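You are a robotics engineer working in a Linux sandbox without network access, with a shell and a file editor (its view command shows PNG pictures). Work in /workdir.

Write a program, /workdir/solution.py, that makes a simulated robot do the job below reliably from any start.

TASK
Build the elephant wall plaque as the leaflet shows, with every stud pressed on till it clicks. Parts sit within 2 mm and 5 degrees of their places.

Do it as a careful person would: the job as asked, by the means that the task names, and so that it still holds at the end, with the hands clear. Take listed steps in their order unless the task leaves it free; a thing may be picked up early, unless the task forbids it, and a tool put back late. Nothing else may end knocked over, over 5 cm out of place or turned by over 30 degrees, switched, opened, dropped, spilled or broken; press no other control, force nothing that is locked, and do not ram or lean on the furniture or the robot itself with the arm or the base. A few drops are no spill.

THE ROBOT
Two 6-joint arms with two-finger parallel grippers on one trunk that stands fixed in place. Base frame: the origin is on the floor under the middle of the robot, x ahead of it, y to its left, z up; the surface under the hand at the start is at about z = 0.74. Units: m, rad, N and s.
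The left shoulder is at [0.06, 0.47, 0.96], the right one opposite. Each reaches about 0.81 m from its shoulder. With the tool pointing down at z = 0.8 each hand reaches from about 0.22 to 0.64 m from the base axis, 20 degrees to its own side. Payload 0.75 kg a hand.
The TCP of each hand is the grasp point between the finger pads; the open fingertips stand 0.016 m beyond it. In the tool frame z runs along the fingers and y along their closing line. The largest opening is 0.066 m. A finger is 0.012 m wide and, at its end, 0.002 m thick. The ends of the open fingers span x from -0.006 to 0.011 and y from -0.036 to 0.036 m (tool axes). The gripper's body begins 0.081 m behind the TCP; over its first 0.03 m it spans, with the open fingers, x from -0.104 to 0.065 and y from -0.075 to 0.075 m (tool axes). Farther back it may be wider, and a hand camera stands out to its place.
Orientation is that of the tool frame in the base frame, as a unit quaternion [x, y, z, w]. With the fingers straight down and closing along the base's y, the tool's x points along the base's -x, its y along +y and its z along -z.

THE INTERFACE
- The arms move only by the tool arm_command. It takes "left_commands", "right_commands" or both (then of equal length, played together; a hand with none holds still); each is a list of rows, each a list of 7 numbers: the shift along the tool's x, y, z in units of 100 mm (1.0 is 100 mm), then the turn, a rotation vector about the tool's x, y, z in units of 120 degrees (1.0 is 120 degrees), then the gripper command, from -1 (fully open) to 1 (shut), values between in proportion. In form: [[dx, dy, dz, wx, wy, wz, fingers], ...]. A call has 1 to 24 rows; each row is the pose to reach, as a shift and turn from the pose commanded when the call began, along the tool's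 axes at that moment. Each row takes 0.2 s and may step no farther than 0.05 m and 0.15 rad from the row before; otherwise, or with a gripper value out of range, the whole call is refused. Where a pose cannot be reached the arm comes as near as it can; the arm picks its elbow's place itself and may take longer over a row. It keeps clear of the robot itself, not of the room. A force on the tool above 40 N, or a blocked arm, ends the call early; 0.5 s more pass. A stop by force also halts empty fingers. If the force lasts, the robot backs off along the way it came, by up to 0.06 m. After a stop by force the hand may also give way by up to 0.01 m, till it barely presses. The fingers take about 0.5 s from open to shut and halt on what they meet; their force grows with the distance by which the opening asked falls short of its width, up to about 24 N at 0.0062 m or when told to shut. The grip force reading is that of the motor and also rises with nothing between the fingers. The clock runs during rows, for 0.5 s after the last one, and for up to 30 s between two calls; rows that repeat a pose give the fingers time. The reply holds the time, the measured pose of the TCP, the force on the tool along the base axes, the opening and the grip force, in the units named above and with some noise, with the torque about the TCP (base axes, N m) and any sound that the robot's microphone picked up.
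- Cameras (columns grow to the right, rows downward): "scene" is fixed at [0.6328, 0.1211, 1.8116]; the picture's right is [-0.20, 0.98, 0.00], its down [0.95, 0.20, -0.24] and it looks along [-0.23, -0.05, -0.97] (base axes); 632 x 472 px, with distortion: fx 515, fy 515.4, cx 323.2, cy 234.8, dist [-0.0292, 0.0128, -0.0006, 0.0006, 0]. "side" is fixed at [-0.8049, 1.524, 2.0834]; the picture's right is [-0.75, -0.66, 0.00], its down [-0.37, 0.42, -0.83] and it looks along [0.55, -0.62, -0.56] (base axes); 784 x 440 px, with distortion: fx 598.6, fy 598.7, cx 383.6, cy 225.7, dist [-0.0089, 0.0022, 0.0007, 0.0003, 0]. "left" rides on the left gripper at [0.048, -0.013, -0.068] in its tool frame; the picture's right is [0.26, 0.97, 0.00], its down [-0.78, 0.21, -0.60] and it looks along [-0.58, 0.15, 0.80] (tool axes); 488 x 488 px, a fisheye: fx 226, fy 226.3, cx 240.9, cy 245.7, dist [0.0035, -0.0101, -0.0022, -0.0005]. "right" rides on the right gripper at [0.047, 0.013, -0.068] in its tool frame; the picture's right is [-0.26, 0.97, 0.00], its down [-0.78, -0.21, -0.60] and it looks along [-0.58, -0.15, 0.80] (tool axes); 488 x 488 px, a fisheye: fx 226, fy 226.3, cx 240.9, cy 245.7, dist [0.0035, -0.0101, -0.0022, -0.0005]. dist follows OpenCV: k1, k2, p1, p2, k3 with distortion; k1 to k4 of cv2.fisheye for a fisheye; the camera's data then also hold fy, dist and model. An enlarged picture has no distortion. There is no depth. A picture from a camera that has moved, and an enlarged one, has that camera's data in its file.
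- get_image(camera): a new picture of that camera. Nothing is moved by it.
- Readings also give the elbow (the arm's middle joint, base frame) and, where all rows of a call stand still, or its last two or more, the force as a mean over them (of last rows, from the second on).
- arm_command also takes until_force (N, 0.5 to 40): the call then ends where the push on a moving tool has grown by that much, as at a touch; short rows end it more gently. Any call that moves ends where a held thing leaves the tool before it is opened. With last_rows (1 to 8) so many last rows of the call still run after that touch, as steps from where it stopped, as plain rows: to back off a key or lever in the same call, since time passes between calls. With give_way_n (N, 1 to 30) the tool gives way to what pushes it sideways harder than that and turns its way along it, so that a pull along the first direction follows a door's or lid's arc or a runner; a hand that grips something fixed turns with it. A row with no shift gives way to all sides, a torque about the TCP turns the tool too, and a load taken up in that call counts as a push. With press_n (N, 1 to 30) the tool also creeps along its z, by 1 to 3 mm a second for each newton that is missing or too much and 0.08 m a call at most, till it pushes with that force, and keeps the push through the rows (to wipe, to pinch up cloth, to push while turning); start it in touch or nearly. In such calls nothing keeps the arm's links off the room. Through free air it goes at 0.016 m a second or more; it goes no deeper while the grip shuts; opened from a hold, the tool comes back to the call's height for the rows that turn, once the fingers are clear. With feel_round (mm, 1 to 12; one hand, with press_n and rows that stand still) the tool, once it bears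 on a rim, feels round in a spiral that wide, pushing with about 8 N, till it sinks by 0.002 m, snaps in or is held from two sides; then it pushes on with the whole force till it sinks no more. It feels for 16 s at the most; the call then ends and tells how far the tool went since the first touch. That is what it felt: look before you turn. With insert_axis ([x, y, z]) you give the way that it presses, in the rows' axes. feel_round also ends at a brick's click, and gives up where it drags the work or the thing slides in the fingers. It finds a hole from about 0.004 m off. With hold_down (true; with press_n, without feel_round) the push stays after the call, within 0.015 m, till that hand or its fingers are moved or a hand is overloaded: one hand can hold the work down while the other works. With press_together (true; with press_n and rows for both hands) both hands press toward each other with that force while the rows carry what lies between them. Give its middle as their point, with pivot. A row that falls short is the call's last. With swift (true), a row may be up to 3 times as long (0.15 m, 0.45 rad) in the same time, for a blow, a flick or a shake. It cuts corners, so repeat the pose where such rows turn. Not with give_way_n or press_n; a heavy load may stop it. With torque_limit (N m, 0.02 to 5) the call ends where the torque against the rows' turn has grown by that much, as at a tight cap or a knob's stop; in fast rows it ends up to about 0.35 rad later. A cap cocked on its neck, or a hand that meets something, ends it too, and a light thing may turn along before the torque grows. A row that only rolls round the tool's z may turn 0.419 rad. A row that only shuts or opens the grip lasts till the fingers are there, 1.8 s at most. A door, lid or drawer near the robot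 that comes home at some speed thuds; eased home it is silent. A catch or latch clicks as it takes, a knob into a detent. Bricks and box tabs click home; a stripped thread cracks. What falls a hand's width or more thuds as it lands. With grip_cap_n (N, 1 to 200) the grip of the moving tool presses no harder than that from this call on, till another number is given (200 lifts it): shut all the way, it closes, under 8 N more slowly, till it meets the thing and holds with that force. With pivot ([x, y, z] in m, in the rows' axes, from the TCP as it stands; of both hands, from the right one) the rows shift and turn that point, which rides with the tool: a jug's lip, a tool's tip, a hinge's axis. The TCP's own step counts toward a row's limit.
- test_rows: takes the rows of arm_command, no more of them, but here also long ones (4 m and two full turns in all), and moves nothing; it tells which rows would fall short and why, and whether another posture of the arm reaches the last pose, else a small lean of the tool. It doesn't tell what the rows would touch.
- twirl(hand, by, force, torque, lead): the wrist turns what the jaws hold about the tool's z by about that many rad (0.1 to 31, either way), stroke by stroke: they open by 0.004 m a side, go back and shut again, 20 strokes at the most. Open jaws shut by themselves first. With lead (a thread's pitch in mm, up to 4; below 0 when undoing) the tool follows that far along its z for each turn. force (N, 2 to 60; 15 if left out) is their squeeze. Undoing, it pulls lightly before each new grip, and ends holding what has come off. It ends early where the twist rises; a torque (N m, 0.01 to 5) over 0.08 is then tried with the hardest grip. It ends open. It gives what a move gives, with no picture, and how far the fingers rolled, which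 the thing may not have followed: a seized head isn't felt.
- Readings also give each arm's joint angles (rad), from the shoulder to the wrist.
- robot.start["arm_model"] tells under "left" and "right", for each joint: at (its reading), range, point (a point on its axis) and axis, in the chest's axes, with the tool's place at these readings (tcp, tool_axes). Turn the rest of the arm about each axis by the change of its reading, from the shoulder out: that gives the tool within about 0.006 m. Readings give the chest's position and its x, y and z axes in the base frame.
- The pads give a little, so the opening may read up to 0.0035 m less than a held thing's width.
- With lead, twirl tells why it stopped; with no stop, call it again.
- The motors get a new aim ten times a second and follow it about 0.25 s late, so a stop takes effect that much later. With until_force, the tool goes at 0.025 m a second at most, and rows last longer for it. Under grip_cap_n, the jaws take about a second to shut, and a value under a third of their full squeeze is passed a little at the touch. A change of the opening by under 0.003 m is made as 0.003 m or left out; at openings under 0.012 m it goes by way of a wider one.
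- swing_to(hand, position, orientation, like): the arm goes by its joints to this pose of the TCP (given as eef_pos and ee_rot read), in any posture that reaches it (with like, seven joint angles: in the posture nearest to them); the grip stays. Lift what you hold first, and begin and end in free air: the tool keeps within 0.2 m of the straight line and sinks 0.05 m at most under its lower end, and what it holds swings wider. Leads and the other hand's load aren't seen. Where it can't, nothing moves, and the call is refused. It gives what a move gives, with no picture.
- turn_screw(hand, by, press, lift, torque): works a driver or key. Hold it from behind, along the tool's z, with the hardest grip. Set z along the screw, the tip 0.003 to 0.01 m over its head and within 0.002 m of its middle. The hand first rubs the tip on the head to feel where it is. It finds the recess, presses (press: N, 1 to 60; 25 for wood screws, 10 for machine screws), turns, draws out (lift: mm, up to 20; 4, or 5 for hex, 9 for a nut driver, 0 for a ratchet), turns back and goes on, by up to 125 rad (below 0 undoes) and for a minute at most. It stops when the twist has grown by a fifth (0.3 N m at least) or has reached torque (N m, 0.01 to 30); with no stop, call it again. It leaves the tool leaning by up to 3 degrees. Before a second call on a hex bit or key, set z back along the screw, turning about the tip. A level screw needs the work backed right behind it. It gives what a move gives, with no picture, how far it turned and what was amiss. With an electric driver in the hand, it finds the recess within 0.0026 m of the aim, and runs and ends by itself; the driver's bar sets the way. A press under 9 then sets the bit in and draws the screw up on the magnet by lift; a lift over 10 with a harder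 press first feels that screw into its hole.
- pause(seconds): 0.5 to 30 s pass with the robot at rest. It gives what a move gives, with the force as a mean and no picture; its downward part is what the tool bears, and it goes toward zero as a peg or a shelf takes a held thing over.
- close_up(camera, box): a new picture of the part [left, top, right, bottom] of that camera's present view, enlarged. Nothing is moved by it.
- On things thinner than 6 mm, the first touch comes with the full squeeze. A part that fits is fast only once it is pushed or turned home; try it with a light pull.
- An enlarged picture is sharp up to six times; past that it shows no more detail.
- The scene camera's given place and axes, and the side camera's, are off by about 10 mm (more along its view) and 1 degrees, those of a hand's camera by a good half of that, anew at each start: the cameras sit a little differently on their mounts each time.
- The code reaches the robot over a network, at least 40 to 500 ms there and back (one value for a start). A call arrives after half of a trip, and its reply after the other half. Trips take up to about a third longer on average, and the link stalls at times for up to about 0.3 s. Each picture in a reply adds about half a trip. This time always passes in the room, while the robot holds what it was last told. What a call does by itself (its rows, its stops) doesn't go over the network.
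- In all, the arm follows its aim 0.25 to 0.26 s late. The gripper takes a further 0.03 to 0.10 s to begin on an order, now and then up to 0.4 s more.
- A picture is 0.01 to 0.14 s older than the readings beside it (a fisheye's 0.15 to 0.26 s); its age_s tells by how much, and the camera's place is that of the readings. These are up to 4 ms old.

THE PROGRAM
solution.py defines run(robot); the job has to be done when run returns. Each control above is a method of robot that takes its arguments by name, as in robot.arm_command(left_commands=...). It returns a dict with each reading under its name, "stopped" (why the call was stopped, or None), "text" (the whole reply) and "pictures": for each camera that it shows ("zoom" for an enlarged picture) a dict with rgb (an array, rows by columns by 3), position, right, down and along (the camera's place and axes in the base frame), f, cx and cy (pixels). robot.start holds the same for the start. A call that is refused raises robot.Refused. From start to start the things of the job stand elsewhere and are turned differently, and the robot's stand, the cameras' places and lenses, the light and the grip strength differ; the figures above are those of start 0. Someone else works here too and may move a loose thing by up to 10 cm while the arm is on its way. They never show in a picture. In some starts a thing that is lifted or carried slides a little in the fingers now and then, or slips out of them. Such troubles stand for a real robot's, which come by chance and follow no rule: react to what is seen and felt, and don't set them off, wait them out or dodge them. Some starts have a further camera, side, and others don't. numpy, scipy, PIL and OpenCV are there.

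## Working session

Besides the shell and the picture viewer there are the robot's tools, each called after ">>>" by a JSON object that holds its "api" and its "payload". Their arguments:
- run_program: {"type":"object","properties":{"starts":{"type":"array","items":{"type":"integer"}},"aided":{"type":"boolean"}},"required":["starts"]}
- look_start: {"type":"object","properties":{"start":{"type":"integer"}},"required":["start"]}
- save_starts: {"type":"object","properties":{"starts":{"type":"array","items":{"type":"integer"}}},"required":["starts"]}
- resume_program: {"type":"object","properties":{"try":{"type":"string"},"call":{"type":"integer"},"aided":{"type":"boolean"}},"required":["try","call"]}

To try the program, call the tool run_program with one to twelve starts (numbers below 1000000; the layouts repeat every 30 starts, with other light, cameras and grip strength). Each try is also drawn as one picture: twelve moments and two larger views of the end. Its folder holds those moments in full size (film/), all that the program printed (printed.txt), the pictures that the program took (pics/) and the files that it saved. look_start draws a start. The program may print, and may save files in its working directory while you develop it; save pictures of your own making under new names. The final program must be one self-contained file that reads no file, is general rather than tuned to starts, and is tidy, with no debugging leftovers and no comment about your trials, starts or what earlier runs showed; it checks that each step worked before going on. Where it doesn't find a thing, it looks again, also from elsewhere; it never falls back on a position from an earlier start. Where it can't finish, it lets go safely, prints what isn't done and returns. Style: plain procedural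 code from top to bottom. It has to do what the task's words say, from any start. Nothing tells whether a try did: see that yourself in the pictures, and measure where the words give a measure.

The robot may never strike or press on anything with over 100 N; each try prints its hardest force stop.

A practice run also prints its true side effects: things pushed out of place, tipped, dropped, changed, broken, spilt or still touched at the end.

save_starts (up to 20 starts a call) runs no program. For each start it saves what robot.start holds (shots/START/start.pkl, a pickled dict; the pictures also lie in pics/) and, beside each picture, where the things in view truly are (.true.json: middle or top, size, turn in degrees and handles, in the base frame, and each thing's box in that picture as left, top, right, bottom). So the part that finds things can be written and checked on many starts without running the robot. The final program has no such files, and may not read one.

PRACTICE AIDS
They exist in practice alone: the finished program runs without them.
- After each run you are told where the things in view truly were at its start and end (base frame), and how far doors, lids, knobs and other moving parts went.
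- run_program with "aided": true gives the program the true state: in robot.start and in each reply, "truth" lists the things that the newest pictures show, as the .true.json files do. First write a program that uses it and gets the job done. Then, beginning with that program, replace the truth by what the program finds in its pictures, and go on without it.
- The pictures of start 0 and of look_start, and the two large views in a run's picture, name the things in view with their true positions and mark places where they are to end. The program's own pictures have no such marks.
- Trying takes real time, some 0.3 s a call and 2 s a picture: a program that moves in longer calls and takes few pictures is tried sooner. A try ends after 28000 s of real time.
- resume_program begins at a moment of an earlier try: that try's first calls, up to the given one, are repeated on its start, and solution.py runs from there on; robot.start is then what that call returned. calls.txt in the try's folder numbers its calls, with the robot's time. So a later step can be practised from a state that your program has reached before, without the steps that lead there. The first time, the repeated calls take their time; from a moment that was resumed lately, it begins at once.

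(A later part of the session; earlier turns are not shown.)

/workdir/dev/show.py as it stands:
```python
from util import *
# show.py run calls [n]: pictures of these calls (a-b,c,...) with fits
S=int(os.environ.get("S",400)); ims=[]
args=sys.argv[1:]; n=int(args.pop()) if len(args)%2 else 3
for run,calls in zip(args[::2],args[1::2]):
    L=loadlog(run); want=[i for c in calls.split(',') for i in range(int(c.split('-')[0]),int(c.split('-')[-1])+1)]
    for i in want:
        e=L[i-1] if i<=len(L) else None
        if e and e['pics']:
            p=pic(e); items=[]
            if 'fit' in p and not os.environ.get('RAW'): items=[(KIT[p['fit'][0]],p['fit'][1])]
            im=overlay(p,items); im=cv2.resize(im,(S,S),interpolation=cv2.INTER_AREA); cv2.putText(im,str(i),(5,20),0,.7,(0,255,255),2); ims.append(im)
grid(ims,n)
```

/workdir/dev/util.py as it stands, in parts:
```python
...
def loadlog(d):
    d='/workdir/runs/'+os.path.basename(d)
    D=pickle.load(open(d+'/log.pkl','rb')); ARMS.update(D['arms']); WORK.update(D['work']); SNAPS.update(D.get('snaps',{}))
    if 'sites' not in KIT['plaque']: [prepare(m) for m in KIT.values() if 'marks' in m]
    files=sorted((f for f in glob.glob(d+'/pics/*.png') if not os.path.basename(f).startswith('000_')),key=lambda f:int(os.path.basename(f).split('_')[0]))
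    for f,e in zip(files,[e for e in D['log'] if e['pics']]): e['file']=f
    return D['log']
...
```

>>> {"api": "run_program", "payload": {"starts": [76,77,78,79,90,91,92,94,96,98,104,109]}}

```text
start 76: the program ran to its end; ended at 1974 s after 1430 calls; force stops 0; side effects: none; picture: runs/037_start76/film.png
truly, at the start (base frame, m): elephant plaque middle [0.501, 0.037, 0.765], turned -6.0 degrees; elephant body middle [0.359, 0.352, 0.75], turned -92.0 degrees; elephant trunk middle [0.461, 0.411, 0.75], turned -92.0 degrees; red howdah middle [0.595, -0.169, 0.75], turned -43.0 degrees; elephant head middle [0.457, 0.287, 0.75], turned -92.0 degrees; saddle cloth middle [0.569, 0.374, 0.75], turned 71.0 degrees; elephant ear middle [0.704, 0.35, 0.745], turned 30.0 degrees; elephant leg middle [0.379, -0.164, 0.75], turned 58.0 degrees; elephant leg middle [0.41, -0.228, 0.75], turned -89.0 degrees; elephant leg middle [0.411, -0.284, 0.75], turned -89.0 degrees; elephant leg middle [0.412, -0.34, 0.75], turned -89.0 degrees; mirror stud middle [0.592, -0.27, 0.75], turned 112.0 degrees; mirror stud middle [0.525, -0.199, 0.75], turned 161.0 degrees; mirror stud middle [0.44, -0.153, 0.75], turned -105.0 degrees; mirror stud middle [0.535, -0.303, 0.75], turned -89.0 degrees; mirror stud middle [0.536, -0.345, 0.75], turned -89.0 degrees
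truly, at the end (base frame, m): elephant plaque middle [0.432, 0.054, 0.765], turned 11.0 degrees; elephant body middle [0.468, 0.066, 0.758], turned 11.0 degrees; elephant trunk middle [0.331, 0.061, 0.758], turned 11.0 degrees; red howdah middle [0.458, 0.124, 0.758], turned 11.0 degrees; elephant head middle [0.376, 0.06, 0.768], turned 11.0 degrees; saddle cloth middle [0.468, 0.074, 0.768], turned 11.0 degrees; elephant ear middle [0.397, 0.061, 0.778], turned 12.0 degrees; elephant leg middle [0.412, 0.002, 0.758], turned 2.0 degrees; elephant leg middle [0.534, 0.027, 0.758], turned 21.0 degrees; elephant leg middle [0.452, 0.009, 0.758], turned 9.0 degrees; elephant leg middle [0.496, 0.017, 0.758], turned 13.0 degrees; mirror stud middle [0.318, 0.046, 0.769], turned -150.0 degrees; mirror stud middle [0.451, 0.063, 0.779], turned -145.0 degrees; mirror stud middle [0.488, 0.07, 0.779], turned 94.0 degrees; mirror stud middle [0.458, 0.124, 0.769], turned 73.0 degrees; mirror stud middle [0.39, 0.07, 0.789], turned 88.0 degrees
Trying again: the body has slipped.
Trying again: a tray's rim is in the way beside the yellow stud.
Trying again: the yellow stud sits too badly in the fingers.
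The plaque is built.

start 77: the program ran to its end; ended at 2025 s after 1317 calls; force stops 0; side effects: none; picture: runs/037_start77/film.png
truly, at the start (base frame, m): elephant plaque middle [0.473, 0.067, 0.765], turned -77.0 degrees; elephant body middle [0.381, 0.451, 0.75], turned -98.0 degrees; elephant trunk middle [0.489, 0.498, 0.75], turned -98.0 degrees; red howdah middle [0.608, -0.182, 0.75], turned -90.0 degrees; elephant head middle [0.472, 0.376, 0.75], turned -98.0 degrees; saddle cloth middle [0.582, 0.435, 0.75], turned -31.0 degrees; elephant ear middle [0.562, 0.355, 0.75], turned -48.0 degrees; elephant leg middle [0.412, -0.165, 0.75], turned -90.0 degrees; elephant leg middle [0.412, -0.221, 0.75], turned -90.0 degrees; elephant leg middle [0.412, -0.277, 0.75], turned -90.0 degrees; elephant leg middle [0.412, -0.333, 0.75], turned -90.0 degrees; mirror stud middle [0.536, -0.166, 0.75], turned -90.0 degrees; mirror stud middle [0.483, -0.197, 0.75], turned -142.0 degrees; mirror stud middle [0.5, -0.241, 0.75], turned -180.0 degrees; mirror stud middle [0.536, -0.298, 0.75], turned -90.0 degrees; mirror stud middle [0.536, -0.34, 0.75], turned -90.0 degrees
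truly, at the end (base frame, m): elephant plaque middle [0.439, 0.064, 0.765], turned -78.0 degrees; elephant body middle [0.453, 0.028, 0.758], turned -78.0 degrees; elephant trunk middle [0.444, 0.165, 0.758], turned -77.0 degrees; red howdah middle [0.51, 0.039, 0.758], turned -78.0 degrees; elephant head middle [0.443, 0.12, 0.768], turned -77.0 degrees; saddle cloth middle [0.46, 0.028, 0.768], turned -78.0 degrees; elephant ear middle [0.446, 0.099, 0.778], turned -77.0 degrees; elephant leg middle [0.415, -0.039, 0.758], turned -68.0 degrees; elephant leg middle [0.404, -0.001, 0.758], turned -76.0 degrees; elephant leg middle [0.387, 0.082, 0.758], turned -87.0 degrees; elephant leg middle [0.395, 0.042, 0.758], turned -80.0 degrees; mirror stud middle [0.51, 0.039, 0.769], turned -94.0 degrees; mirror stud middle [0.449, 0.045, 0.779], turned -137.0 degrees; mirror stud middle [0.457, 0.008, 0.779], turned -176.0 degrees; mirror stud middle [0.428, 0.178, 0.769], turned -88.0 degrees; mirror stud middle [0.454, 0.106, 0.789], turned -98.0 degrees
Trying again: the right arm didn't get to its goal (stopped in row 5 (right hand): the held thing left the tool; the commanded pose is now the measured one).
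Trying again: the left arm didn't get to its goal (stopped in row 9 (left hand): the held thing left the tool; the commanded pose is now the measured one).
Trying again: the left arm didn't get to its goal (stopped in row 5 (left hand): the held thing left the tool; the commanded pose is now the measured one).
The plaque is built.

start 78: the program ran to its end; ended at 2074 s after 1432 calls; force stops 0; side effects: none; picture: runs/037_start78/film.png
truly, at the start (base frame, m): elephant plaque middle [0.469, 0.057, 0.765], turned 93.0 degrees; elephant body middle [0.383, 0.383, 0.75], turned -90.0 degrees; elephant trunk middle [0.483, 0.444, 0.75], turned -90.0 degrees; red howdah middle [0.589, -0.167, 0.75], turned -85.0 degrees; elephant head middle [0.483, 0.32, 0.75], turned -90.0 degrees; saddle cloth middle [0.73, 0.367, 0.745], turned 116.0 degrees; elephant ear middle [0.604, 0.37, 0.75], turned 142.0 degrees; elephant leg middle [0.4, -0.196, 0.75], turned -84.0 degrees; elephant leg middle [0.407, -0.251, 0.75], turned -84.0 degrees; elephant leg middle [0.413, -0.307, 0.75], turned -84.0 degrees; elephant leg middle [0.419, -0.362, 0.75], turned -84.0 degrees; mirror stud middle [0.538, -0.215, 0.75], turned 61.0 degrees; mirror stud middle [0.575, -0.25, 0.75], turned 45.0 degrees; mirror stud middle [0.533, -0.271, 0.75], turned -84.0 degrees; mirror stud middle [0.538, -0.314, 0.75], turned -84.0 degrees; mirror stud middle [0.543, -0.356, 0.75], turned -84.0 degrees
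truly, at the end (base frame, m): elephant plaque middle [0.434, 0.052, 0.765], turned 96.0 degrees; elephant body middle [0.425, 0.089, 0.758], turned 96.0 degrees; elephant trunk middle [0.418, -0.048, 0.758], turned 96.0 degrees; red howdah middle [0.366, 0.084, 0.758], turned 96.0 degrees; elephant head middle [0.423, -0.004, 0.768], turned 96.0 degrees; saddle cloth middle [0.417, 0.089, 0.768], turned 96.0 degrees; elephant ear middle [0.424, 0.018, 0.778], turned 96.0 degrees; elephant leg middle [0.476, 0.112, 0.758], turned 97.0 degrees; elephant leg middle [0.484, 0.027, 0.758], turned 86.0 degrees; elephant leg middle [0.47, 0.151, 0.758], turned 106.0 degrees; elephant leg middle [0.48, 0.068, 0.758], turned 93.0 degrees; mirror stud middle [0.432, -0.063, 0.769], turned 126.0 degrees; mirror stud middle [0.414, 0.012, 0.789], turned 45.0 degrees; mirror stud middle [0.367, 0.084, 0.769], turned -35.0 degrees; mirror stud middle [0.426, 0.071, 0.779], turned 23.0 degrees; mirror stud middle [0.422, 0.109, 0.779], turned 20.0 degrees
Trying again: the left arm didn't get to its goal (stopped in row 5 (left hand): the held thing left the tool; the commanded pose is now the measured one).
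Trying again: a tray's rim is in the way beside the howdah.
Trying again: the yellow stud sits too badly in the fingers.
The plaque is built.

start 79: the program ran to its end; ended at 1390 s after 1191 calls; force stops 0; side effects: none; picture: runs/037_start79/film.png
truly, at the start (base frame, m): elephant plaque middle [0.366, 0.116, 0.765], turned -99.0 degrees; elephant body middle [0.218, 0.461, 0.75], turned -95.0 degrees; elephant trunk middle [0.323, 0.514, 0.75], turned -95.0 degrees; red howdah middle [0.456, -0.152, 0.75], turned -96.0 degrees; elephant head middle [0.312, 0.39, 0.75], turned -95.0 degrees; saddle cloth middle [0.54, 0.42, 0.745], turned 59.0 degrees; elephant ear middle [0.438, 0.403, 0.75], turned -75.0 degrees; elephant leg middle [0.263, -0.115, 0.75], turned -96.0 degrees; elephant leg middle [0.258, -0.171, 0.75], turned -96.0 degrees; elephant leg middle [0.252, -0.227, 0.75], turned -96.0 degrees; elephant leg middle [0.247, -0.282, 0.75], turned -96.0 degrees; mirror stud middle [0.403, -0.108, 0.75], turned -126.0 degrees; mirror stud middle [0.373, -0.192, 0.75], turned 146.0 degrees; mirror stud middle [0.438, -0.208, 0.75], turned -43.0 degrees; mirror stud middle [0.373, -0.26, 0.75], turned -96.0 degrees; mirror stud middle [0.369, -0.302, 0.75], turned -96.0 degrees
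truly, at the end (base frame, m): elephant plaque middle [0.366, 0.115, 0.765], turned -99.0 degrees; elephant body middle [0.366, 0.077, 0.758], turned -99.0 degrees; elephant trunk middle [0.406, 0.208, 0.758], turned -99.0 degrees; red howdah middle [0.423, 0.067, 0.758], turned -99.0 degrees; elephant head middle [0.391, 0.167, 0.768], turned -99.0 degrees; saddle cloth middle [0.373, 0.075, 0.768], turned -99.0 degrees; elephant ear middle [0.384, 0.146, 0.778], turned -99.0 degrees; elephant leg middle [0.307, 0.028, 0.758], turned -89.0 degrees; elephant leg middle [0.31, 0.068, 0.758], turned -97.0 degrees; elephant leg middle [0.323, 0.151, 0.758], turned -107.0 degrees; elephant leg middle [0.317, 0.111, 0.758], turned -100.0 degrees; mirror stud middle [0.423, 0.067, 0.769], turned -70.0 degrees; mirror stud middle [0.395, 0.149, 0.789], turned -8.0 degrees; mirror stud middle [0.397, 0.226, 0.769], turned 135.0 degrees; mirror stud middle [0.363, 0.057, 0.779], turned -179.0 degrees; mirror stud middle [0.369, 0.095, 0.779], turned -104.0 degrees
Trying again: the head isn't where it was.
Trying again: the ear isn't where it was.
The plaque is built.

start 90: the program ran to its end; ended at 1658 s after 1298 calls; force stops 1, the hardest at 40 N; side effects: none; picture: runs/037_start90/film.png
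truly, at the start (base frame, m): elephant plaque middle [0.438, 0.108, 0.765], turned -89.0 degrees; elephant body middle [0.272, 0.463, 0.75], turned -84.0 degrees; elephant trunk middle [0.366, 0.534, 0.75], turned -84.0 degrees; red howdah middle [0.482, -0.125, 0.75], turned -9.0 degrees; elephant head middle [0.378, 0.411, 0.75], turned -84.0 degrees; saddle cloth middle [0.604, 0.491, 0.745], turned -138.0 degrees; elephant ear middle [0.482, 0.421, 0.75], turned -84.0 degrees; elephant leg middle [0.305, -0.146, 0.75], turned -81.0 degrees; elephant leg middle [0.315, -0.201, 0.75], turned -81.0 degrees; elephant leg middle [0.324, -0.256, 0.75], turned -81.0 degrees; elephant leg middle [0.333, -0.311, 0.75], turned -81.0 degrees; mirror stud middle [0.427, -0.127, 0.75], turned -81.0 degrees; mirror stud middle [0.435, -0.17, 0.75], turned -81.0 degrees; mirror stud middle [0.469, -0.204, 0.75], turned -9.0 degrees; mirror stud middle [0.449, -0.257, 0.75], turned -81.0 degrees; mirror stud middle [0.456, -0.298, 0.75], turned -81.0 degrees
truly, at the end (base frame, m): elephant plaque middle [0.437, 0.106, 0.765], turned -89.0 degrees; elephant body middle [0.444, 0.068, 0.758], turned -89.0 degrees; elephant trunk middle [0.463, 0.205, 0.758], turned -89.0 degrees; red howdah middle [0.502, 0.068, 0.758], turned -89.0 degrees; elephant head middle [0.453, 0.161, 0.768], turned -89.0 degrees; saddle cloth middle [0.451, 0.068, 0.768], turned -90.0 degrees; elephant ear middle [0.451, 0.139, 0.778], turned -89.0 degrees; elephant leg middle [0.39, 0.094, 0.758], turned -91.0 degrees; elephant leg middle [0.391, 0.05, 0.758], turned -87.0 degrees; elephant leg middle [0.393, 0.011, 0.758], turned -79.0 degrees; elephant leg middle [0.39, 0.135, 0.758], turned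 -99.0 degrees; mirror stud middle [0.502, 0.068, 0.769], turned 15.0 degrees; mirror stud middle [0.444, 0.086, 0.779], turned -34.0 degrees; mirror stud middle [0.444, 0.048, 0.779], turned -81.0 degrees; mirror stud middle [0.461, 0.145, 0.789], turned 71.0 degrees; mirror stud middle [0.45, 0.22, 0.769], turned 9.0 degrees
Trying again: the yellow stud sits too badly in the fingers.
The plaque is built.

start 91: the program ran to its end; ended at 1633 s after 1280 calls; force stops 1, the hardest at 40 N; side effects: none; picture: runs/037_start91/film.png
truly, at the start (base frame, m): elephant plaque middle [0.391, 0.116, 0.765], turned 102.0 degrees; elephant body middle [0.337, 0.442, 0.75], turned -89.0 degrees; elephant trunk middle [0.435, 0.506, 0.75], turned -89.0 degrees; red howdah middle [0.553, -0.132, 0.75], turned -89.0 degrees; elephant head middle [0.438, 0.382, 0.75], turned -89.0 degrees; saddle cloth middle [0.531, 0.482, 0.75], turned -112.0 degrees; elephant ear middle [0.691, 0.377, 0.745], turned -16.0 degrees; elephant leg middle [0.358, -0.119, 0.75], turned -89.0 degrees; elephant leg middle [0.345, -0.166, 0.75], turned -89.0 degrees; elephant leg middle [0.36, -0.231, 0.75], turned -89.0 degrees; elephant leg middle [0.361, -0.287, 0.75], turned -89.0 degrees; mirror stud middle [0.481, -0.118, 0.75], turned -89.0 degrees; mirror stud middle [0.482, -0.162, 0.75], turned -89.0 degrees; mirror stud middle [0.515, -0.209, 0.75], turned -80.0 degrees; mirror stud middle [0.484, -0.25, 0.75], turned -89.0 degrees; mirror stud middle [0.485, -0.292, 0.75], turned -89.0 degrees
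truly, at the end (base frame, m): elephant plaque middle [0.391, 0.117, 0.765], turned 102.0 degrees; elephant body middle [0.378, 0.152, 0.758], turned 102.0 degrees; elephant trunk middle [0.386, 0.015, 0.758], turned 101.0 degrees; red howdah middle [0.32, 0.141, 0.758], turned 103.0 degrees; elephant head middle [0.386, 0.06, 0.768], turned 101.0 degrees; saddle cloth middle [0.37, 0.152, 0.768], turned 102.0 degrees; elephant ear middle [0.385, 0.081, 0.778], turned 102.0 degrees; elephant leg middle [0.444, 0.098, 0.758], turned 93.0 degrees; elephant leg middle [0.435, 0.138, 0.758], turned 100.0 degrees; elephant leg middle [0.416, 0.219, 0.758], turned 112.0 degrees; elephant leg middle [0.426, 0.181, 0.758], turned 104.0 degrees; mirror stud middle [0.32, 0.141, 0.769], turned 11.0 degrees; mirror stud middle [0.381, 0.135, 0.779], turned -36.0 degrees; mirror stud middle [0.373, 0.172, 0.779], turned -138.0 degrees; mirror stud middle [0.402, 0.002, 0.769], turned 25.0 degrees; mirror stud middle [0.376, 0.074, 0.789], turned 32.0 degrees
Trying again: the howdah isn't where it was.
The plaque is built.

start 92: the program ran to its end; ended at 1809 s after 1158 calls; force stops 0; side effects: none; picture: runs/037_start92/film.png
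truly, at the start (base frame, m): elephant plaque middle [0.352, 0.057, 0.765], turned -85.0 degrees; elephant body middle [0.27, 0.413, 0.75], turned -89.0 degrees; elephant trunk middle [0.369, 0.477, 0.75], turned -89.0 degrees; red howdah middle [0.492, -0.195, 0.75], turned -88.0 degrees; elephant head middle [0.371, 0.353, 0.75], turned -89.0 degrees; saddle cloth middle [0.471, 0.393, 0.75], turned 40.0 degrees; elephant ear middle [0.607, 0.314, 0.745], turned 94.0 degrees; elephant leg middle [0.296, -0.183, 0.75], turned -88.0 degrees; elephant leg middle [0.298, -0.239, 0.75], turned -88.0 degrees; elephant leg middle [0.3, -0.295, 0.75], turned -88.0 degrees; elephant leg middle [0.301, -0.351, 0.75], turned -88.0 degrees; mirror stud middle [0.374, -0.229, 0.75], turned -21.0 degrees; mirror stud middle [0.418, -0.153, 0.75], turned -169.0 degrees; mirror stud middle [0.422, -0.269, 0.75], turned -88.0 degrees; mirror stud middle [0.424, -0.313, 0.75], turned -88.0 degrees; mirror stud middle [0.425, -0.355, 0.75], turned -88.0 degrees
truly, at the end (base frame, m): elephant plaque middle [0.38, 0.053, 0.765], turned -82.0 degrees; elephant body middle [0.391, 0.016, 0.758], turned -81.0 degrees; elephant trunk middle [0.392, 0.153, 0.758], turned -81.0 degrees; red howdah middle [0.449, 0.024, 0.758], turned -82.0 degrees; elephant head middle [0.388, 0.11, 0.768], turned -81.0 degrees; saddle cloth middle [0.399, 0.016, 0.768], turned -82.0 degrees; elephant ear middle [0.389, 0.088, 0.778], turned -82.0 degrees; elephant leg middle [0.341, -0.008, 0.758], turned -80.0 degrees; elephant leg middle [0.329, 0.075, 0.758], turned -90.0 degrees; elephant leg middle [0.349, -0.048, 0.758], turned -72.0 degrees; elephant leg middle [0.334, 0.035, 0.758],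 turned -84.0 degrees; mirror stud middle [0.389, 0.034, 0.779], turned -80.0 degrees; mirror stud middle [0.394, -0.003, 0.779], turned -158.0 degrees; mirror stud middle [0.449, 0.024, 0.769], turned -152.0 degrees; mirror stud middle [0.377, 0.168, 0.769], turned -126.0 degrees; mirror stud middle [0.398, 0.094, 0.789], turned 165.0 degrees
Trying again: a tray's rim is in the way beside the ear.
The plaque is built.

start 94: the program ran to its end; ended at 1698 s after 1341 calls; force stops 0; side effects: none; picture: runs/037_start94/film.png
truly, at the start (base frame, m): elephant plaque middle [0.473, 0.103, 0.765], turned -85.0 degrees; elephant body middle [0.327, 0.444, 0.75], turned -92.0 degrees; elephant trunk middle [0.429, 0.504, 0.75], turned -92.0 degrees; red howdah middle [0.537, -0.149, 0.75], turned -94.0 degrees; elephant head middle [0.426, 0.38, 0.75], turned -92.0 degrees; saddle cloth middle [0.676, 0.385, 0.745], turned -98.0 degrees; elephant ear middle [0.534, 0.401, 0.75], turned -12.0 degrees; elephant leg middle [0.343, -0.117, 0.75], turned -94.0 degrees; elephant leg middle [0.339, -0.172, 0.75], turned -94.0 degrees; elephant leg middle [0.335, -0.228, 0.75], turned -94.0 degrees; elephant leg middle [0.33, -0.284, 0.75], turned -94.0 degrees; mirror stud middle [0.465, -0.1, 0.75], turned 165.0 degrees; mirror stud middle [0.459, -0.146, 0.75], turned -71.0 degrees; mirror stud middle [0.478, -0.224, 0.75], turned 147.0 degrees; mirror stud middle [0.456, -0.259, 0.75], turned -94.0 degrees; mirror stud middle [0.453, -0.301, 0.75], turned -94.0 degrees
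truly, at the end (base frame, m): elephant plaque middle [0.438, 0.103, 0.765], turned -86.0 degrees; elephant body middle [0.446, 0.065, 0.758], turned -86.0 degrees; elephant trunk middle [0.458, 0.201, 0.758], turned -86.0 degrees; red howdah middle [0.504, 0.068, 0.758], turned -87.0 degrees; elephant head middle [0.451, 0.158, 0.768], turned -86.0 degrees; saddle cloth middle [0.454, 0.064, 0.768], turned -86.0 degrees; elephant ear middle [0.449, 0.136, 0.778], turned -87.0 degrees; elephant leg middle [0.394, 0.044, 0.758], turned -85.0 degrees; elephant leg middle [0.389, 0.129, 0.758], turned -95.0 degrees; elephant leg middle [0.399, 0.005, 0.758], turned -76.0 degrees; elephant leg middle [0.392, 0.088, 0.758], turned -88.0 degrees; mirror stud middle [0.448, 0.045, 0.779], turned 116.0 degrees; mirror stud middle [0.445, 0.083, 0.779], turned -64.0 degrees; mirror stud middle [0.504, 0.068, 0.769], turned -119.0 degrees; mirror stud middle [0.444, 0.217, 0.769], turned -102.0 degrees; mirror stud middle [0.459, 0.142, 0.789], turned -79.0 degrees
Trying again: the leg isn't where it was.
Trying again: a tray's rim is in the way beside the mirror stud.
The plaque is built.

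start 96: the program ran to its end; ended at 1459 s after 1177 calls; force stops 0; side effects: none; picture: runs/037_start96/film.png
truly, at the start (base frame, m): elephant plaque middle [0.371, 0.124, 0.765], turned -105.0 degrees; elephant body middle [0.281, 0.449, 0.75], turned -92.0 degrees; elephant trunk middle [0.384, 0.507, 0.75], turned -92.0 degrees; red howdah middle [0.508, -0.132, 0.75], turned -90.0 degrees; elephant head middle [0.379, 0.383, 0.75], turned -92.0 degrees; saddle cloth middle [0.488, 0.498, 0.75], turned -92.0 degrees; elephant ear middle [0.51, 0.406, 0.75], turned 31.0 degrees; elephant leg middle [0.312, -0.115, 0.75], turned -90.0 degrees; elephant leg middle [0.293, -0.185, 0.75], turned 85.0 degrees; elephant leg middle [0.312, -0.227, 0.75], turned -90.0 degrees; elephant leg middle [0.312, -0.283, 0.75], turned -90.0 degrees; mirror stud middle [0.438, -0.102, 0.75], turned 83.0 degrees; mirror stud middle [0.469, -0.19, 0.75], turned -34.0 degrees; mirror stud middle [0.436, -0.204, 0.75], turned -90.0 degrees; mirror stud middle [0.436, -0.248, 0.75], turned -90.0 degrees; mirror stud middle [0.436, -0.29, 0.75], turned -90.0 degrees
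truly, at the end (base frame, m): elephant plaque middle [0.371, 0.123, 0.765], turned -105.0 degrees; elephant body middle [0.367, 0.084, 0.758], turned -105.0 degrees; elephant trunk middle [0.422, 0.21, 0.758], turned -105.0 degrees; red howdah middle [0.423, 0.069, 0.758], turned -104.0 degrees; elephant head middle [0.402, 0.171, 0.768], turned -105.0 degrees; saddle cloth middle [0.374, 0.081, 0.768], turned -105.0 degrees; elephant ear middle [0.393, 0.151, 0.778], turned -105.0 degrees; elephant leg middle [0.311, 0.082, 0.758], turned -103.0 degrees; elephant leg middle [0.333, 0.164, 0.758], turned -114.0 degrees; elephant leg middle [0.303, 0.043, 0.758], turned -95.0 degrees; elephant leg middle [0.322, 0.124, 0.758], turned -106.0 degrees; mirror stud middle [0.423, 0.069, 0.769], turned 12.0 degrees; mirror stud middle [0.362, 0.065, 0.779], turned -48.0 degrees; mirror stud middle [0.414, 0.229, 0.769], turned 136.0 degrees; mirror stud middle [0.404, 0.153, 0.789], turned 73.0 degrees; mirror stud middle [0.372, 0.102, 0.779], turned -96.0 degrees
The plaque is built.

start 98: the program ran to its end; ended at 1811 s after 1280 calls; force stops 0; side effects: none; picture: runs/037_start98/film.png
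truly, at the start (base frame, m): elephant plaque middle [0.426, 0.101, 0.765], turned -86.0 degrees; elephant body middle [0.277, 0.416, 0.75], turned -81.0 degrees; elephant trunk middle [0.366, 0.493, 0.75], turned -81.0 degrees; red howdah middle [0.476, -0.135, 0.75], turned -83.0 degrees; elephant head middle [0.386, 0.371, 0.75], turned -81.0 degrees; saddle cloth middle [0.648, 0.425, 0.745], turned 41.0 degrees; elephant ear middle [0.501, 0.352, 0.75], turned 113.0 degrees; elephant leg middle [0.28, -0.139, 0.75], turned -83.0 degrees; elephant leg middle [0.287, -0.195, 0.75], turned -83.0 degrees; elephant leg middle [0.293, -0.251, 0.75], turned -83.0 degrees; elephant leg middle [0.299, -0.306, 0.75], turned -83.0 degrees; mirror stud middle [0.403, -0.127, 0.75], turned -83.0 degrees; mirror stud middle [0.404, -0.202, 0.75], turned -108.0 degrees; mirror stud middle [0.476, -0.194, 0.75], turned -20.0 degrees; mirror stud middle [0.418, -0.258, 0.75], turned -83.0 degrees; mirror stud middle [0.423, -0.3, 0.75], turned -83.0 degrees
truly, at the end (base frame, m): elephant plaque middle [0.423, 0.104, 0.765], turned -86.0 degrees; elephant body middle [0.432, 0.066, 0.758], turned -86.0 degrees; elephant trunk middle [0.442, 0.203, 0.758], turned -86.0 degrees; red howdah middle [0.49, 0.07, 0.758], turned -86.0 degrees; elephant head middle [0.436, 0.16, 0.768], turned -86.0 degrees; saddle cloth middle [0.439, 0.066, 0.768], turned -86.0 degrees; elephant ear middle [0.435, 0.138, 0.778], turned -86.0 degrees; elephant leg middle [0.374, 0.13, 0.758], turned -94.0 degrees; elephant leg middle [0.377, 0.089, 0.758], turned -87.0 degrees; elephant leg middle [0.385, 0.006, 0.758], turned -76.0 degrees; elephant leg middle [0.38, 0.045, 0.758], turned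 -84.0 degrees; mirror stud middle [0.431, 0.085, 0.779], turned -80.0 degrees; mirror stud middle [0.429, 0.219, 0.769], turned 118.0 degrees; mirror stud middle [0.433, 0.047, 0.779], turned -103.0 degrees; mirror stud middle [0.444, 0.144, 0.789], turned -92.0 degrees; mirror stud middle [0.49, 0.07, 0.769], turned 28.0 degrees
Trying again: a tray's rim is in the way beside the ear.
Trying again: the yellow stud isn't where it was.
The plaque is built.

start 104: the program ran to its end; ended at 1818 s after 1374 calls; force stops 0; side effects: none; picture: runs/037_start104/film.png
truly, at the start (base frame, m): elephant plaque middle [0.39, 0.177, 0.765], turned 81.0 degrees; elephant body middle [0.245, 0.49, 0.75], turned -90.0 degrees; elephant trunk middle [0.345, 0.552, 0.75], turned -90.0 degrees; red howdah middle [0.458, -0.095, 0.75], turned -86.0 degrees; elephant head middle [0.345, 0.428, 0.75], turned -90.0 degrees; saddle cloth middle [0.588, 0.431, 0.745], turned 29.0 degrees; elephant ear middle [0.447, 0.464, 0.75], turned -124.0 degrees; elephant leg middle [0.262, -0.091, 0.75], turned -86.0 degrees; elephant leg middle [0.266, -0.147, 0.75], turned -86.0 degrees; elephant leg middle [0.27, -0.203, 0.75], turned -86.0 degrees; elephant leg middle [0.274, -0.259, 0.75], turned -86.0 degrees; mirror stud middle [0.434, -0.149, 0.75], turned 148.0 degrees; mirror stud middle [0.353, -0.136, 0.75], turned -91.0 degrees; mirror stud middle [0.391, -0.172, 0.75], turned -86.0 degrees; mirror stud middle [0.394, -0.216, 0.75], turned -86.0 degrees; mirror stud middle [0.397, -0.257, 0.75], turned -86.0 degrees
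truly, at the end (base frame, m): elephant plaque middle [0.386, 0.176, 0.765], turned 83.0 degrees; elephant body middle [0.385, 0.215, 0.758], turned 83.0 degrees; elephant trunk middle [0.348, 0.083, 0.758], turned 82.0 degrees; red howdah middle [0.328, 0.223, 0.758], turned 83.0 degrees; elephant head middle [0.363, 0.124, 0.768], turned 83.0 degrees; saddle cloth middle [0.378, 0.216, 0.768], turned 83.0 degrees; elephant ear middle [0.368, 0.145, 0.778], turned 83.0 degrees; elephant leg middle [0.429, 0.141, 0.758], turned 74.0 degrees; elephant leg middle [0.44, 0.226, 0.758], turned 85.0 degrees; elephant leg middle [0.435, 0.182, 0.758], turned 81.0 degrees; elephant leg middle [0.443, 0.265, 0.758], turned 93.0 degrees; mirror stud middle [0.387, 0.234, 0.779], turned -153.0 degrees; mirror stud middle [0.382, 0.197, 0.779], turned -98.0 degrees; mirror stud middle [0.327, 0.223, 0.769], turned -57.0 degrees; mirror stud middle [0.357, 0.141, 0.789], turned 83.0 degrees; mirror stud middle [0.358, 0.065, 0.769], turned -57.0 degrees
Trying again: a tray's rim is in the way beside the yellow stud.
Trying again: the yellow stud sits too badly in the fingers.
Trying again: the mirror stud sits too badly in the fingers.
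The plaque is built.

start 109: the program ran to its end; ended at 2186 s after 1267 calls; force stops 1, the hardest at 40 N; side effects: none; picture: runs/037_start109/film.png
truly, at the start (base frame, m): elephant plaque middle [0.366, 0.116, 0.765], turned -99.0 degrees; elephant body middle [0.218, 0.461, 0.75], turned -95.0 degrees; elephant trunk middle [0.323, 0.514, 0.75], turned -95.0 degrees; red howdah middle [0.456, -0.152, 0.75], turned -96.0 degrees; elephant head middle [0.311, 0.39, 0.75], turned -95.0 degrees; saddle cloth middle [0.54, 0.42, 0.745], turned 59.0 degrees; elephant ear middle [0.438, 0.403, 0.75], turned -75.0 degrees; elephant leg middle [0.264, -0.115, 0.75], turned -96.0 degrees; elephant leg middle [0.258, -0.171, 0.75], turned -96.0 degrees; elephant leg middle [0.252, -0.227, 0.75], turned -96.0 degrees; elephant leg middle [0.247, -0.282, 0.75], turned -96.0 degrees; mirror stud middle [0.403, -0.108, 0.75], turned -126.0 degrees; mirror stud middle [0.373, -0.192, 0.75], turned 146.0 degrees; mirror stud middle [0.438, -0.208, 0.75], turned -43.0 degrees; mirror stud middle [0.373, -0.26, 0.75], turned -96.0 degrees; mirror stud middle [0.369, -0.302, 0.75], turned -96.0 degrees
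truly, at the end (base frame, m): elephant plaque middle [0.359, 0.113, 0.765], turned -97.0 degrees; elephant body middle [0.361, 0.075, 0.758], turned -97.0 degrees; elephant trunk middle [0.397, 0.207, 0.758], turned -97.0 degrees; red howdah middle [0.418, 0.067, 0.758], turned -97.0 degrees; elephant head middle [0.382, 0.165, 0.768], turned -97.0 degrees; saddle cloth middle [0.367, 0.073, 0.768], turned -97.0 degrees; elephant ear middle [0.377, 0.144, 0.778], turned -97.0 degrees; elephant leg middle [0.316, 0.148, 0.758], turned -106.0 degrees; elephant leg middle [0.305, 0.064, 0.758], turned -95.0 degrees; elephant leg middle [0.311, 0.107, 0.758], turned -99.0 degrees; elephant leg middle [0.303, 0.025, 0.758], turned -87.0 degrees; mirror stud middle [0.387, 0.225, 0.769], turned -102.0 degrees; mirror stud middle [0.418, 0.067, 0.769], turned -142.0 degrees; mirror stud middle [0.387, 0.148, 0.789], turned -144.0 degrees; mirror stud middle [0.358, 0.055, 0.779], turned -117.0 degrees; mirror stud middle [0.363, 0.093, 0.779], turned -101.0 degrees
Trying again: the head isn't where it was.
Trying again: a tray's rim is in the way beside the mirror stud.
Trying again: the mirror stud isn't where it was.
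The plaque is built.
```

```bash
cd /workdir; for d in runs/037_*; do echo $d snaps $(grep -c 'HEARD.*snap' $d/dbg.txt) other: $(grep 'HEARD' $d/dbg.txt | grep -v snap | cut -c1-60 | tr '\n' ';'); done; grep -B3 -A3 "STOPPED.*force\|STOPPED.*40" runs/037_start{90,91,109}/dbg.txt | cut -c1-260 | sed 's/runs.037_//'; grep -B6 "sits too badly" runs/037_start{90,104}/dbg.txt | cut -c1-230 | sed 's/runs.037_//'
```

```text
runs/037_start104 snaps 10 other:
runs/037_start109 snaps 10 other:
runs/037_start76 snaps 10 other:
runs/037_start77 snaps 10 other:
runs/037_start78 snaps 10 other:
runs/037_start79 snaps 10 other:
runs/037_start90 snaps 10 other:
runs/037_start91 snaps 10 other:
runs/037_start92 snaps 10 other:
runs/037_start94 snaps 10 other:
runs/037_start96 snaps 10 other:
runs/037_start98 snaps 10 other:
start90/dbg.txt-[947] measure mirror stud outline 83 0.86 [-0.1 -0.4 -0.6  0.4 -0.   0. ] lines 159 0.99 [-0.  -0.1  0.2 -0.   0.  -0. ]
start90/dbg.txt-[950] TIME 1033 cpu 52 mem 313
start90/dbg.txt-[950] sink s425 16.0/1.1/3 11.9/0.6/3 5.4/1.2/5 -0.7/1.0/3
start90/dbg.txt:[951] STOPPED stopped in row 1 (right hand): the force on the tool passed its limit at 40 N (the readings are from after the stop); the commanded pose is now the measured one
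start90/dbg.txt-[951] picked mirror stud left -0.7 width 15.0/16.1
start90/dbg.txt-[954] measure mirror stud outline 83 0.86 [ 0.5  2.   0.4  1.6 -0.4 -0. ] lines 158 0.99 [0.7 2.5 1.8 0.4 0.1 0. ]
start90/dbg.txt-[956] plaque 385 0.79 [-0.2 -0.  -0.1 -0.   0.   0. ] sd [0.1  0.09 0.27]
--
start91/dbg.txt-[1021] measure mirror stud outline 67 0.70 [-1.7 -0.6  4.3  0.2 -0.  -0. ] lines 143 0.92 [-1.7 -0.6  4.7  0.  -0.2 -0. ]
start91/dbg.txt-[1024] measure mirror stud outline 55 0.57 [ 0.2 -0.2 -0.3  0.2 -0.1  0. ] lines 114 0.79 [ 0.2 -0.3  0.2 -0.1 -0.1 -0. ]
start91/dbg.txt-[1029] sink s482 15.2/3.0/4 12.5/1.7/3 12.3/1.6/4 10.2/1.0/4 4.2/1.9/4 -0.8/2.3/4
start91/dbg.txt:[1030] STOPPED stopped in row 1 (right hand): the force on the tool passed its limit at 40 N (the readings are from after the stop); the commanded pose is now the measured one
start91/dbg.txt-[1030] picked mirror stud left -0.8 width 14.4/16.1
start91/dbg.txt-[1033] measure mirror stud outline 55 0.57 [ 1.3 -0.1  0.   2.  -1.3 -0. ] lines 116 0.78 [ 1.3 -0.1  0.5 -0.3 -0.7 -0. ]
start91/dbg.txt-[1037] plaque 665 0.67 [-0.2  0.1 -0.   0.1 -0.   0. ] sd [0.14 0.11 0.14]
--
start109/dbg.txt-[96] sink s250 14.6/1.3/2 8.2/1.0/4 7.3/0.9/3 1.1/1.5/4 0.3/1.7/10
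start109/dbg.txt-[100] TIME 212 cpu 29 mem 315
start109/dbg.txt-[113] drag [60.  0. -0.]10 [60.  0. -0.]13 [59.  0.  0.]12 [57.  0.  0.]8 [52.  0.  0.]8 [49.  0.  0.]13 [45. -0.  0.]10 [41. -0.  0.]9 [37. -0.  1.]11 [33. -0.  0.]11 [26. -0.  0.]7 [21. -0.  0.]6 [17. -0.  0.]5 [14. -0.  0.]6 [11. -
start109/dbg.txt:[128] STOPPED stopped in row 2 (left hand): the force on the tool passed its limit at 40 N (the readings are from after the stop); the commanded pose is now the measured one
start109/dbg.txt-[128] drag [-12.   0.  -0.]6 [-12.   0.  -0.]6 [-12.  -0.  -0.]6 [-12.  -0.  -0.]6 [-11.   0.  -1.]5 [-9.  0. -1.]5 [-7.  0. -1.]6 [-5.  0. -1.]9 [-5.  0. -1.]13 [-4.  0. -1.]15 [-4.  0. -1.]19 [-4.  0. -1.]19 [-3.  0. -1.]23 [-3.  0.
start109/dbg.txt-[134] look round [289.28 456.06 748.27] bod1.05 ear0.88 tru0.85 how0.85 leg0.83 clo0.79 leg0.78 leg0.78 leg0.77 hea0.60 yel0.83 yel0.75 yel0.74 mir0.72 yel0.68 mir0.61 mir0.60 mir0.51 bla0.47 mir0.43
start109/dbg.txt-[134] PLAN body left 5.9 9.0 final at [-9.  2.] -175
start90/dbg.txt-[803] wriggle [-0.64 -3.77 -3.69] 4.4
start90/dbg.txt-[803] sink s502 0.3/2.5/4
start90/dbg.txt-[805] plaque 338 0.68 [ 1.6 -0.4  0.1  0.   0.   0.1] sd [0.09 0.1  0.17]
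start90/dbg.txt-[806] measure yellow stud outline 82 0.85 [ 0.2  0.5  0.1 -1.   3.  -0. ] lines 137 0.95 [ 0.2  0.5  0.4 -0.7  1.1  0. ]
start90/dbg.txt-[806] STUCK [3.9] [ 0.4  0.6  3.9 -1.7  0.4  1.2]
start90/dbg.txt-[806] overhang 2.5
start90/dbg.txt:[806] TROUBLE the yellow stud sits too badly in the fingers
--
start104/dbg.txt-[879] sink s540 16.2/2.3/3 11.9/1.0/3 4.9/2.3/4 -3.0/3.2/4
start104/dbg.txt-[880] picked yellow stud left -3.0 width 19.5/20.0
start104/dbg.txt-[883] measure yellow stud outline 87 0.91 [-3.2  0.6  3.5 -0.1  0.4  0. ] lines 143 0.99 [-3.1  0.6  3.6  0.2 -1.5 -0. ]
start104/dbg.txt-[886] plaque 352 0.35 [-0.3  0.2  0.1  0.   0.1  0. ] sd [0.1  0.18 0.18]
start104/dbg.txt-[887] measure yellow stud outline 76 0.79 [ 0.   0.  -0.3  0.5  1.9 -0. ] lines 140 0.97 [ 0.1 -0.   0.  -0.5 -0.2  0. ]
start104/dbg.txt-[887] overhang 3.2
start104/dbg.txt:[887] TROUBLE the yellow stud sits too badly in the fingers
--
start104/dbg.txt-[1220] sink s465 17.8/1.4/4 13.7/2.1/3 12.6/1.9/3 11.9/1.2/4 5.8/0.1/3 -1.8/0.9/3
start104/dbg.txt-[1221] picked mirror stud left -1.8 width 14.7/16.1
start104/dbg.txt-[1224] measure mirror stud outline 84 0.88 [ 1.5  0.6  2.8 -0.6 -0.2 -0. ] lines 143 0.95 [ 1.3  0.7  3.  -0.5 -0.6 -0. ]
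start104/dbg.txt-[1227] plaque 344 0.57 [-0.6  0.1  0.6 -0.1  0.1  0. ] sd [0.13 0.25 0.13]
start104/dbg.txt-[1228] measure mirror stud outline 61 0.64 [ 0.1  0.2  0.1 -0.1  0.5 -0. ] lines 141 0.95 [-0.   0.2  0.1  0.1  0.1  0. ]
start104/dbg.txt-[1228] overhang 2.9
start104/dbg.txt:[1228] TROUBLE the mirror stud sits too badly in the fingers
```

```bash
cd /workdir/dev; cat > /tmp/t3.py <<'E'
import sys; sys.path.insert(0,'/workdir/dev')
from util import *
for run,c,h in (('037_start90',951,'right'),('037_start91',1030,'right'),('037_start109',128,'left')):
    L=loadlog(run)
    for e in L[c-4:c+1]:
        r=e['reply']
        if h+'_eef_pos' in r: print(run,e['name'],np.array(r[h+'_eef_pos'])*1000,r[h+'_ft_force'],r[h+'_ft_torque'],r[h+'_gripper_width'],r[h+'_grip_force'],(r['stopped'] or '')[:30])
E
python /tmp/t3.py; cd ..; grep -h "^\[[0-9]*\] drag" runs/03[237]_*/dbg.txt | python -c "
import sys,re
for l in sys.stdin:
    f=[int(x) for x in re.findall(r'\](-?\d+)',l)]; print(l.split(']')[1][:22],len(f),max(f),end=' | ')
"; echo; grep -l "passed its limit" runs/03[237]_*/dbg.txt; S=400 python dev/show.py 037_start90 945-954 037_start109 90-134 4
```

```text
037_start90 arm_command [ 447.7 -258.1  775.3] [1.2, 0.1, 2.6] [-0.01, 0.16, -0.07] 0.0345 0.0 
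037_start90 arm_command [ 446.3 -258.6  768.8] [-1.8, -0.6, 4.7] [-0.06, 0.08, -0.03] 0.0345 0.2 
037_start90 arm_command [ 446.5 -258.5  762.7] [-2.6, -0.6, 2.8] [-0.08, 0.09, -0.01] 0.0345 0.1 
037_start90 arm_command [ 448.1 -258.   765.4] [-0.3, -0.1, 3.6] [0.03, 0.12, 0.08] 0.015 22.7 stopped in row 1 (right hand):
037_start90 arm_command [ 453.  -256.   800.6] [1.7, 0.3, -6.2] [0.05, -0.1, 0.03] 0.015 22.5 
037_start91 arm_command [ 467.4 -105.6  776.1] [-2.3, -2.0, 4.3] [-0.01, 0.02, -0.2] 0.0342 0.0 
037_start91 arm_command [ 467.  -106.7  770.1] [-4.0, -4.3, 3.8] [-0.11, 0.1, -0.13] 0.0342 0.0 
037_start91 arm_command [ 466.6 -106.9  765.1] [-5.5, -5.4, 3.8] [-0.11, 0.11, -0.05] 0.0342 0.0 
037_start91 arm_command [ 467.9 -105.5  768.4] [1.7, 2.5, -0.1] [-0.09, 0.12, -0.04] 0.0144 32.8 stopped in row 1 (right hand):
037_start91 arm_command [ 471.5 -104.3  810.7] [2.1, 3.1, -5.2] [0.09, -0.06, 0.0] 0.0149 32.6 
037_start109 arm_command [275.7 477.5 769. ] [20.3, 0.8, 23.1] [0.03, 0.14, -0.05] 0.0 18.4 
037_start109 arm_command [275.4 477.8 769. ] [22.3, -0.4, 27.8] [0.05, 0.14, 0.04] 0.0 18.5 
037_start109 arm_command [275.  477.8 769. ] [21.9, -0.8, 31.0] [0.06, 0.14, -0.01] 0.0 18.5 
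037_start109 arm_command [274.5 477.8 769.8] [1.8, -0.6, 4.3] [-0.06, 0.12, -0.01] 0.0 0.0 stopped in row 2 (left hand): 
037_start109 arm_command [275.8 477.9 769.9] [-3.8, 0.8, 0.1] [-0.02, 0.07, 0.02] 0.0 0.0 
 drag [38.  0. -0. 12 11 |  drag [31.  0. -0. 10 10 |  drag [-12.   0.  -0. 6 3 |  drag [-38.   0.  -0. 15 7 |  drag [60.  0. -0. 18 8 |  drag [-12.   0.  -0. 7 3 |  drag [31.  0. -0. 10 9 |  drag [-12.   0.  -0. 7 4 |  drag [30.  0. -0. 10 12 |  drag [-12.   0.  -0. 6 3 |  drag [32.  0. -0. 10 18 |  drag [-12.   0.  -0. 8 7 |  drag [-38.   0.  -0. 18 6 |  drag [-38.   0.  -0. 16 4 |  drag [-38.   0.  -0. 15 4 |  drag [-38.   0.  -0. 15 5 |  drag [60.  0. -0. 18 14 |  drag [-12.   0.  -0. 8 4 |  drag [-38.   0.  -0. 15 3 |  drag [60.  0. -0. 18 19 |  drag [-12.   0.  -0. 8 5 |  drag [32.  0. -0. 11 10 |  drag [-12.   0.  -0. 6 3 |  drag [31.  0. -0. 9 8 |  drag [-12.   0.  -0. 6 3 |  drag [-38.   0.  -0. 16 6 |  drag [43.  0. -0. 13 12 |  drag [-12.   0.  -0. 8 7 |  drag [42.  0. -0. 13 19 |  drag [-12.   0.  -0. 6 3 |  drag [60.  0. -0. 18 13 |  drag [-12.   0.  -0. 15 31 |  drag [-34.   0.  -0. 14 3 |  drag [-34.   0.  -0. 16 6 |  drag [-34.   0.  -0. 15 5 |  drag [60.  0. -0. 17 13 |  drag [-12.   0.  -0. 7 3 |  drag [30.  0. -0. 10 9 |  drag [-12.   0.  -0. 7 4 |  drag [34.  0. -0. 15 13 |  drag [30.  0. -0. 10 8 |  drag [-12.   0.  -0. 6 4 |  drag [-34.   0.  -0. 14 5 | 
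runs/037_start109/dbg.txt
runs/037_start90/dbg.txt
runs/037_start91/dbg.txt
```

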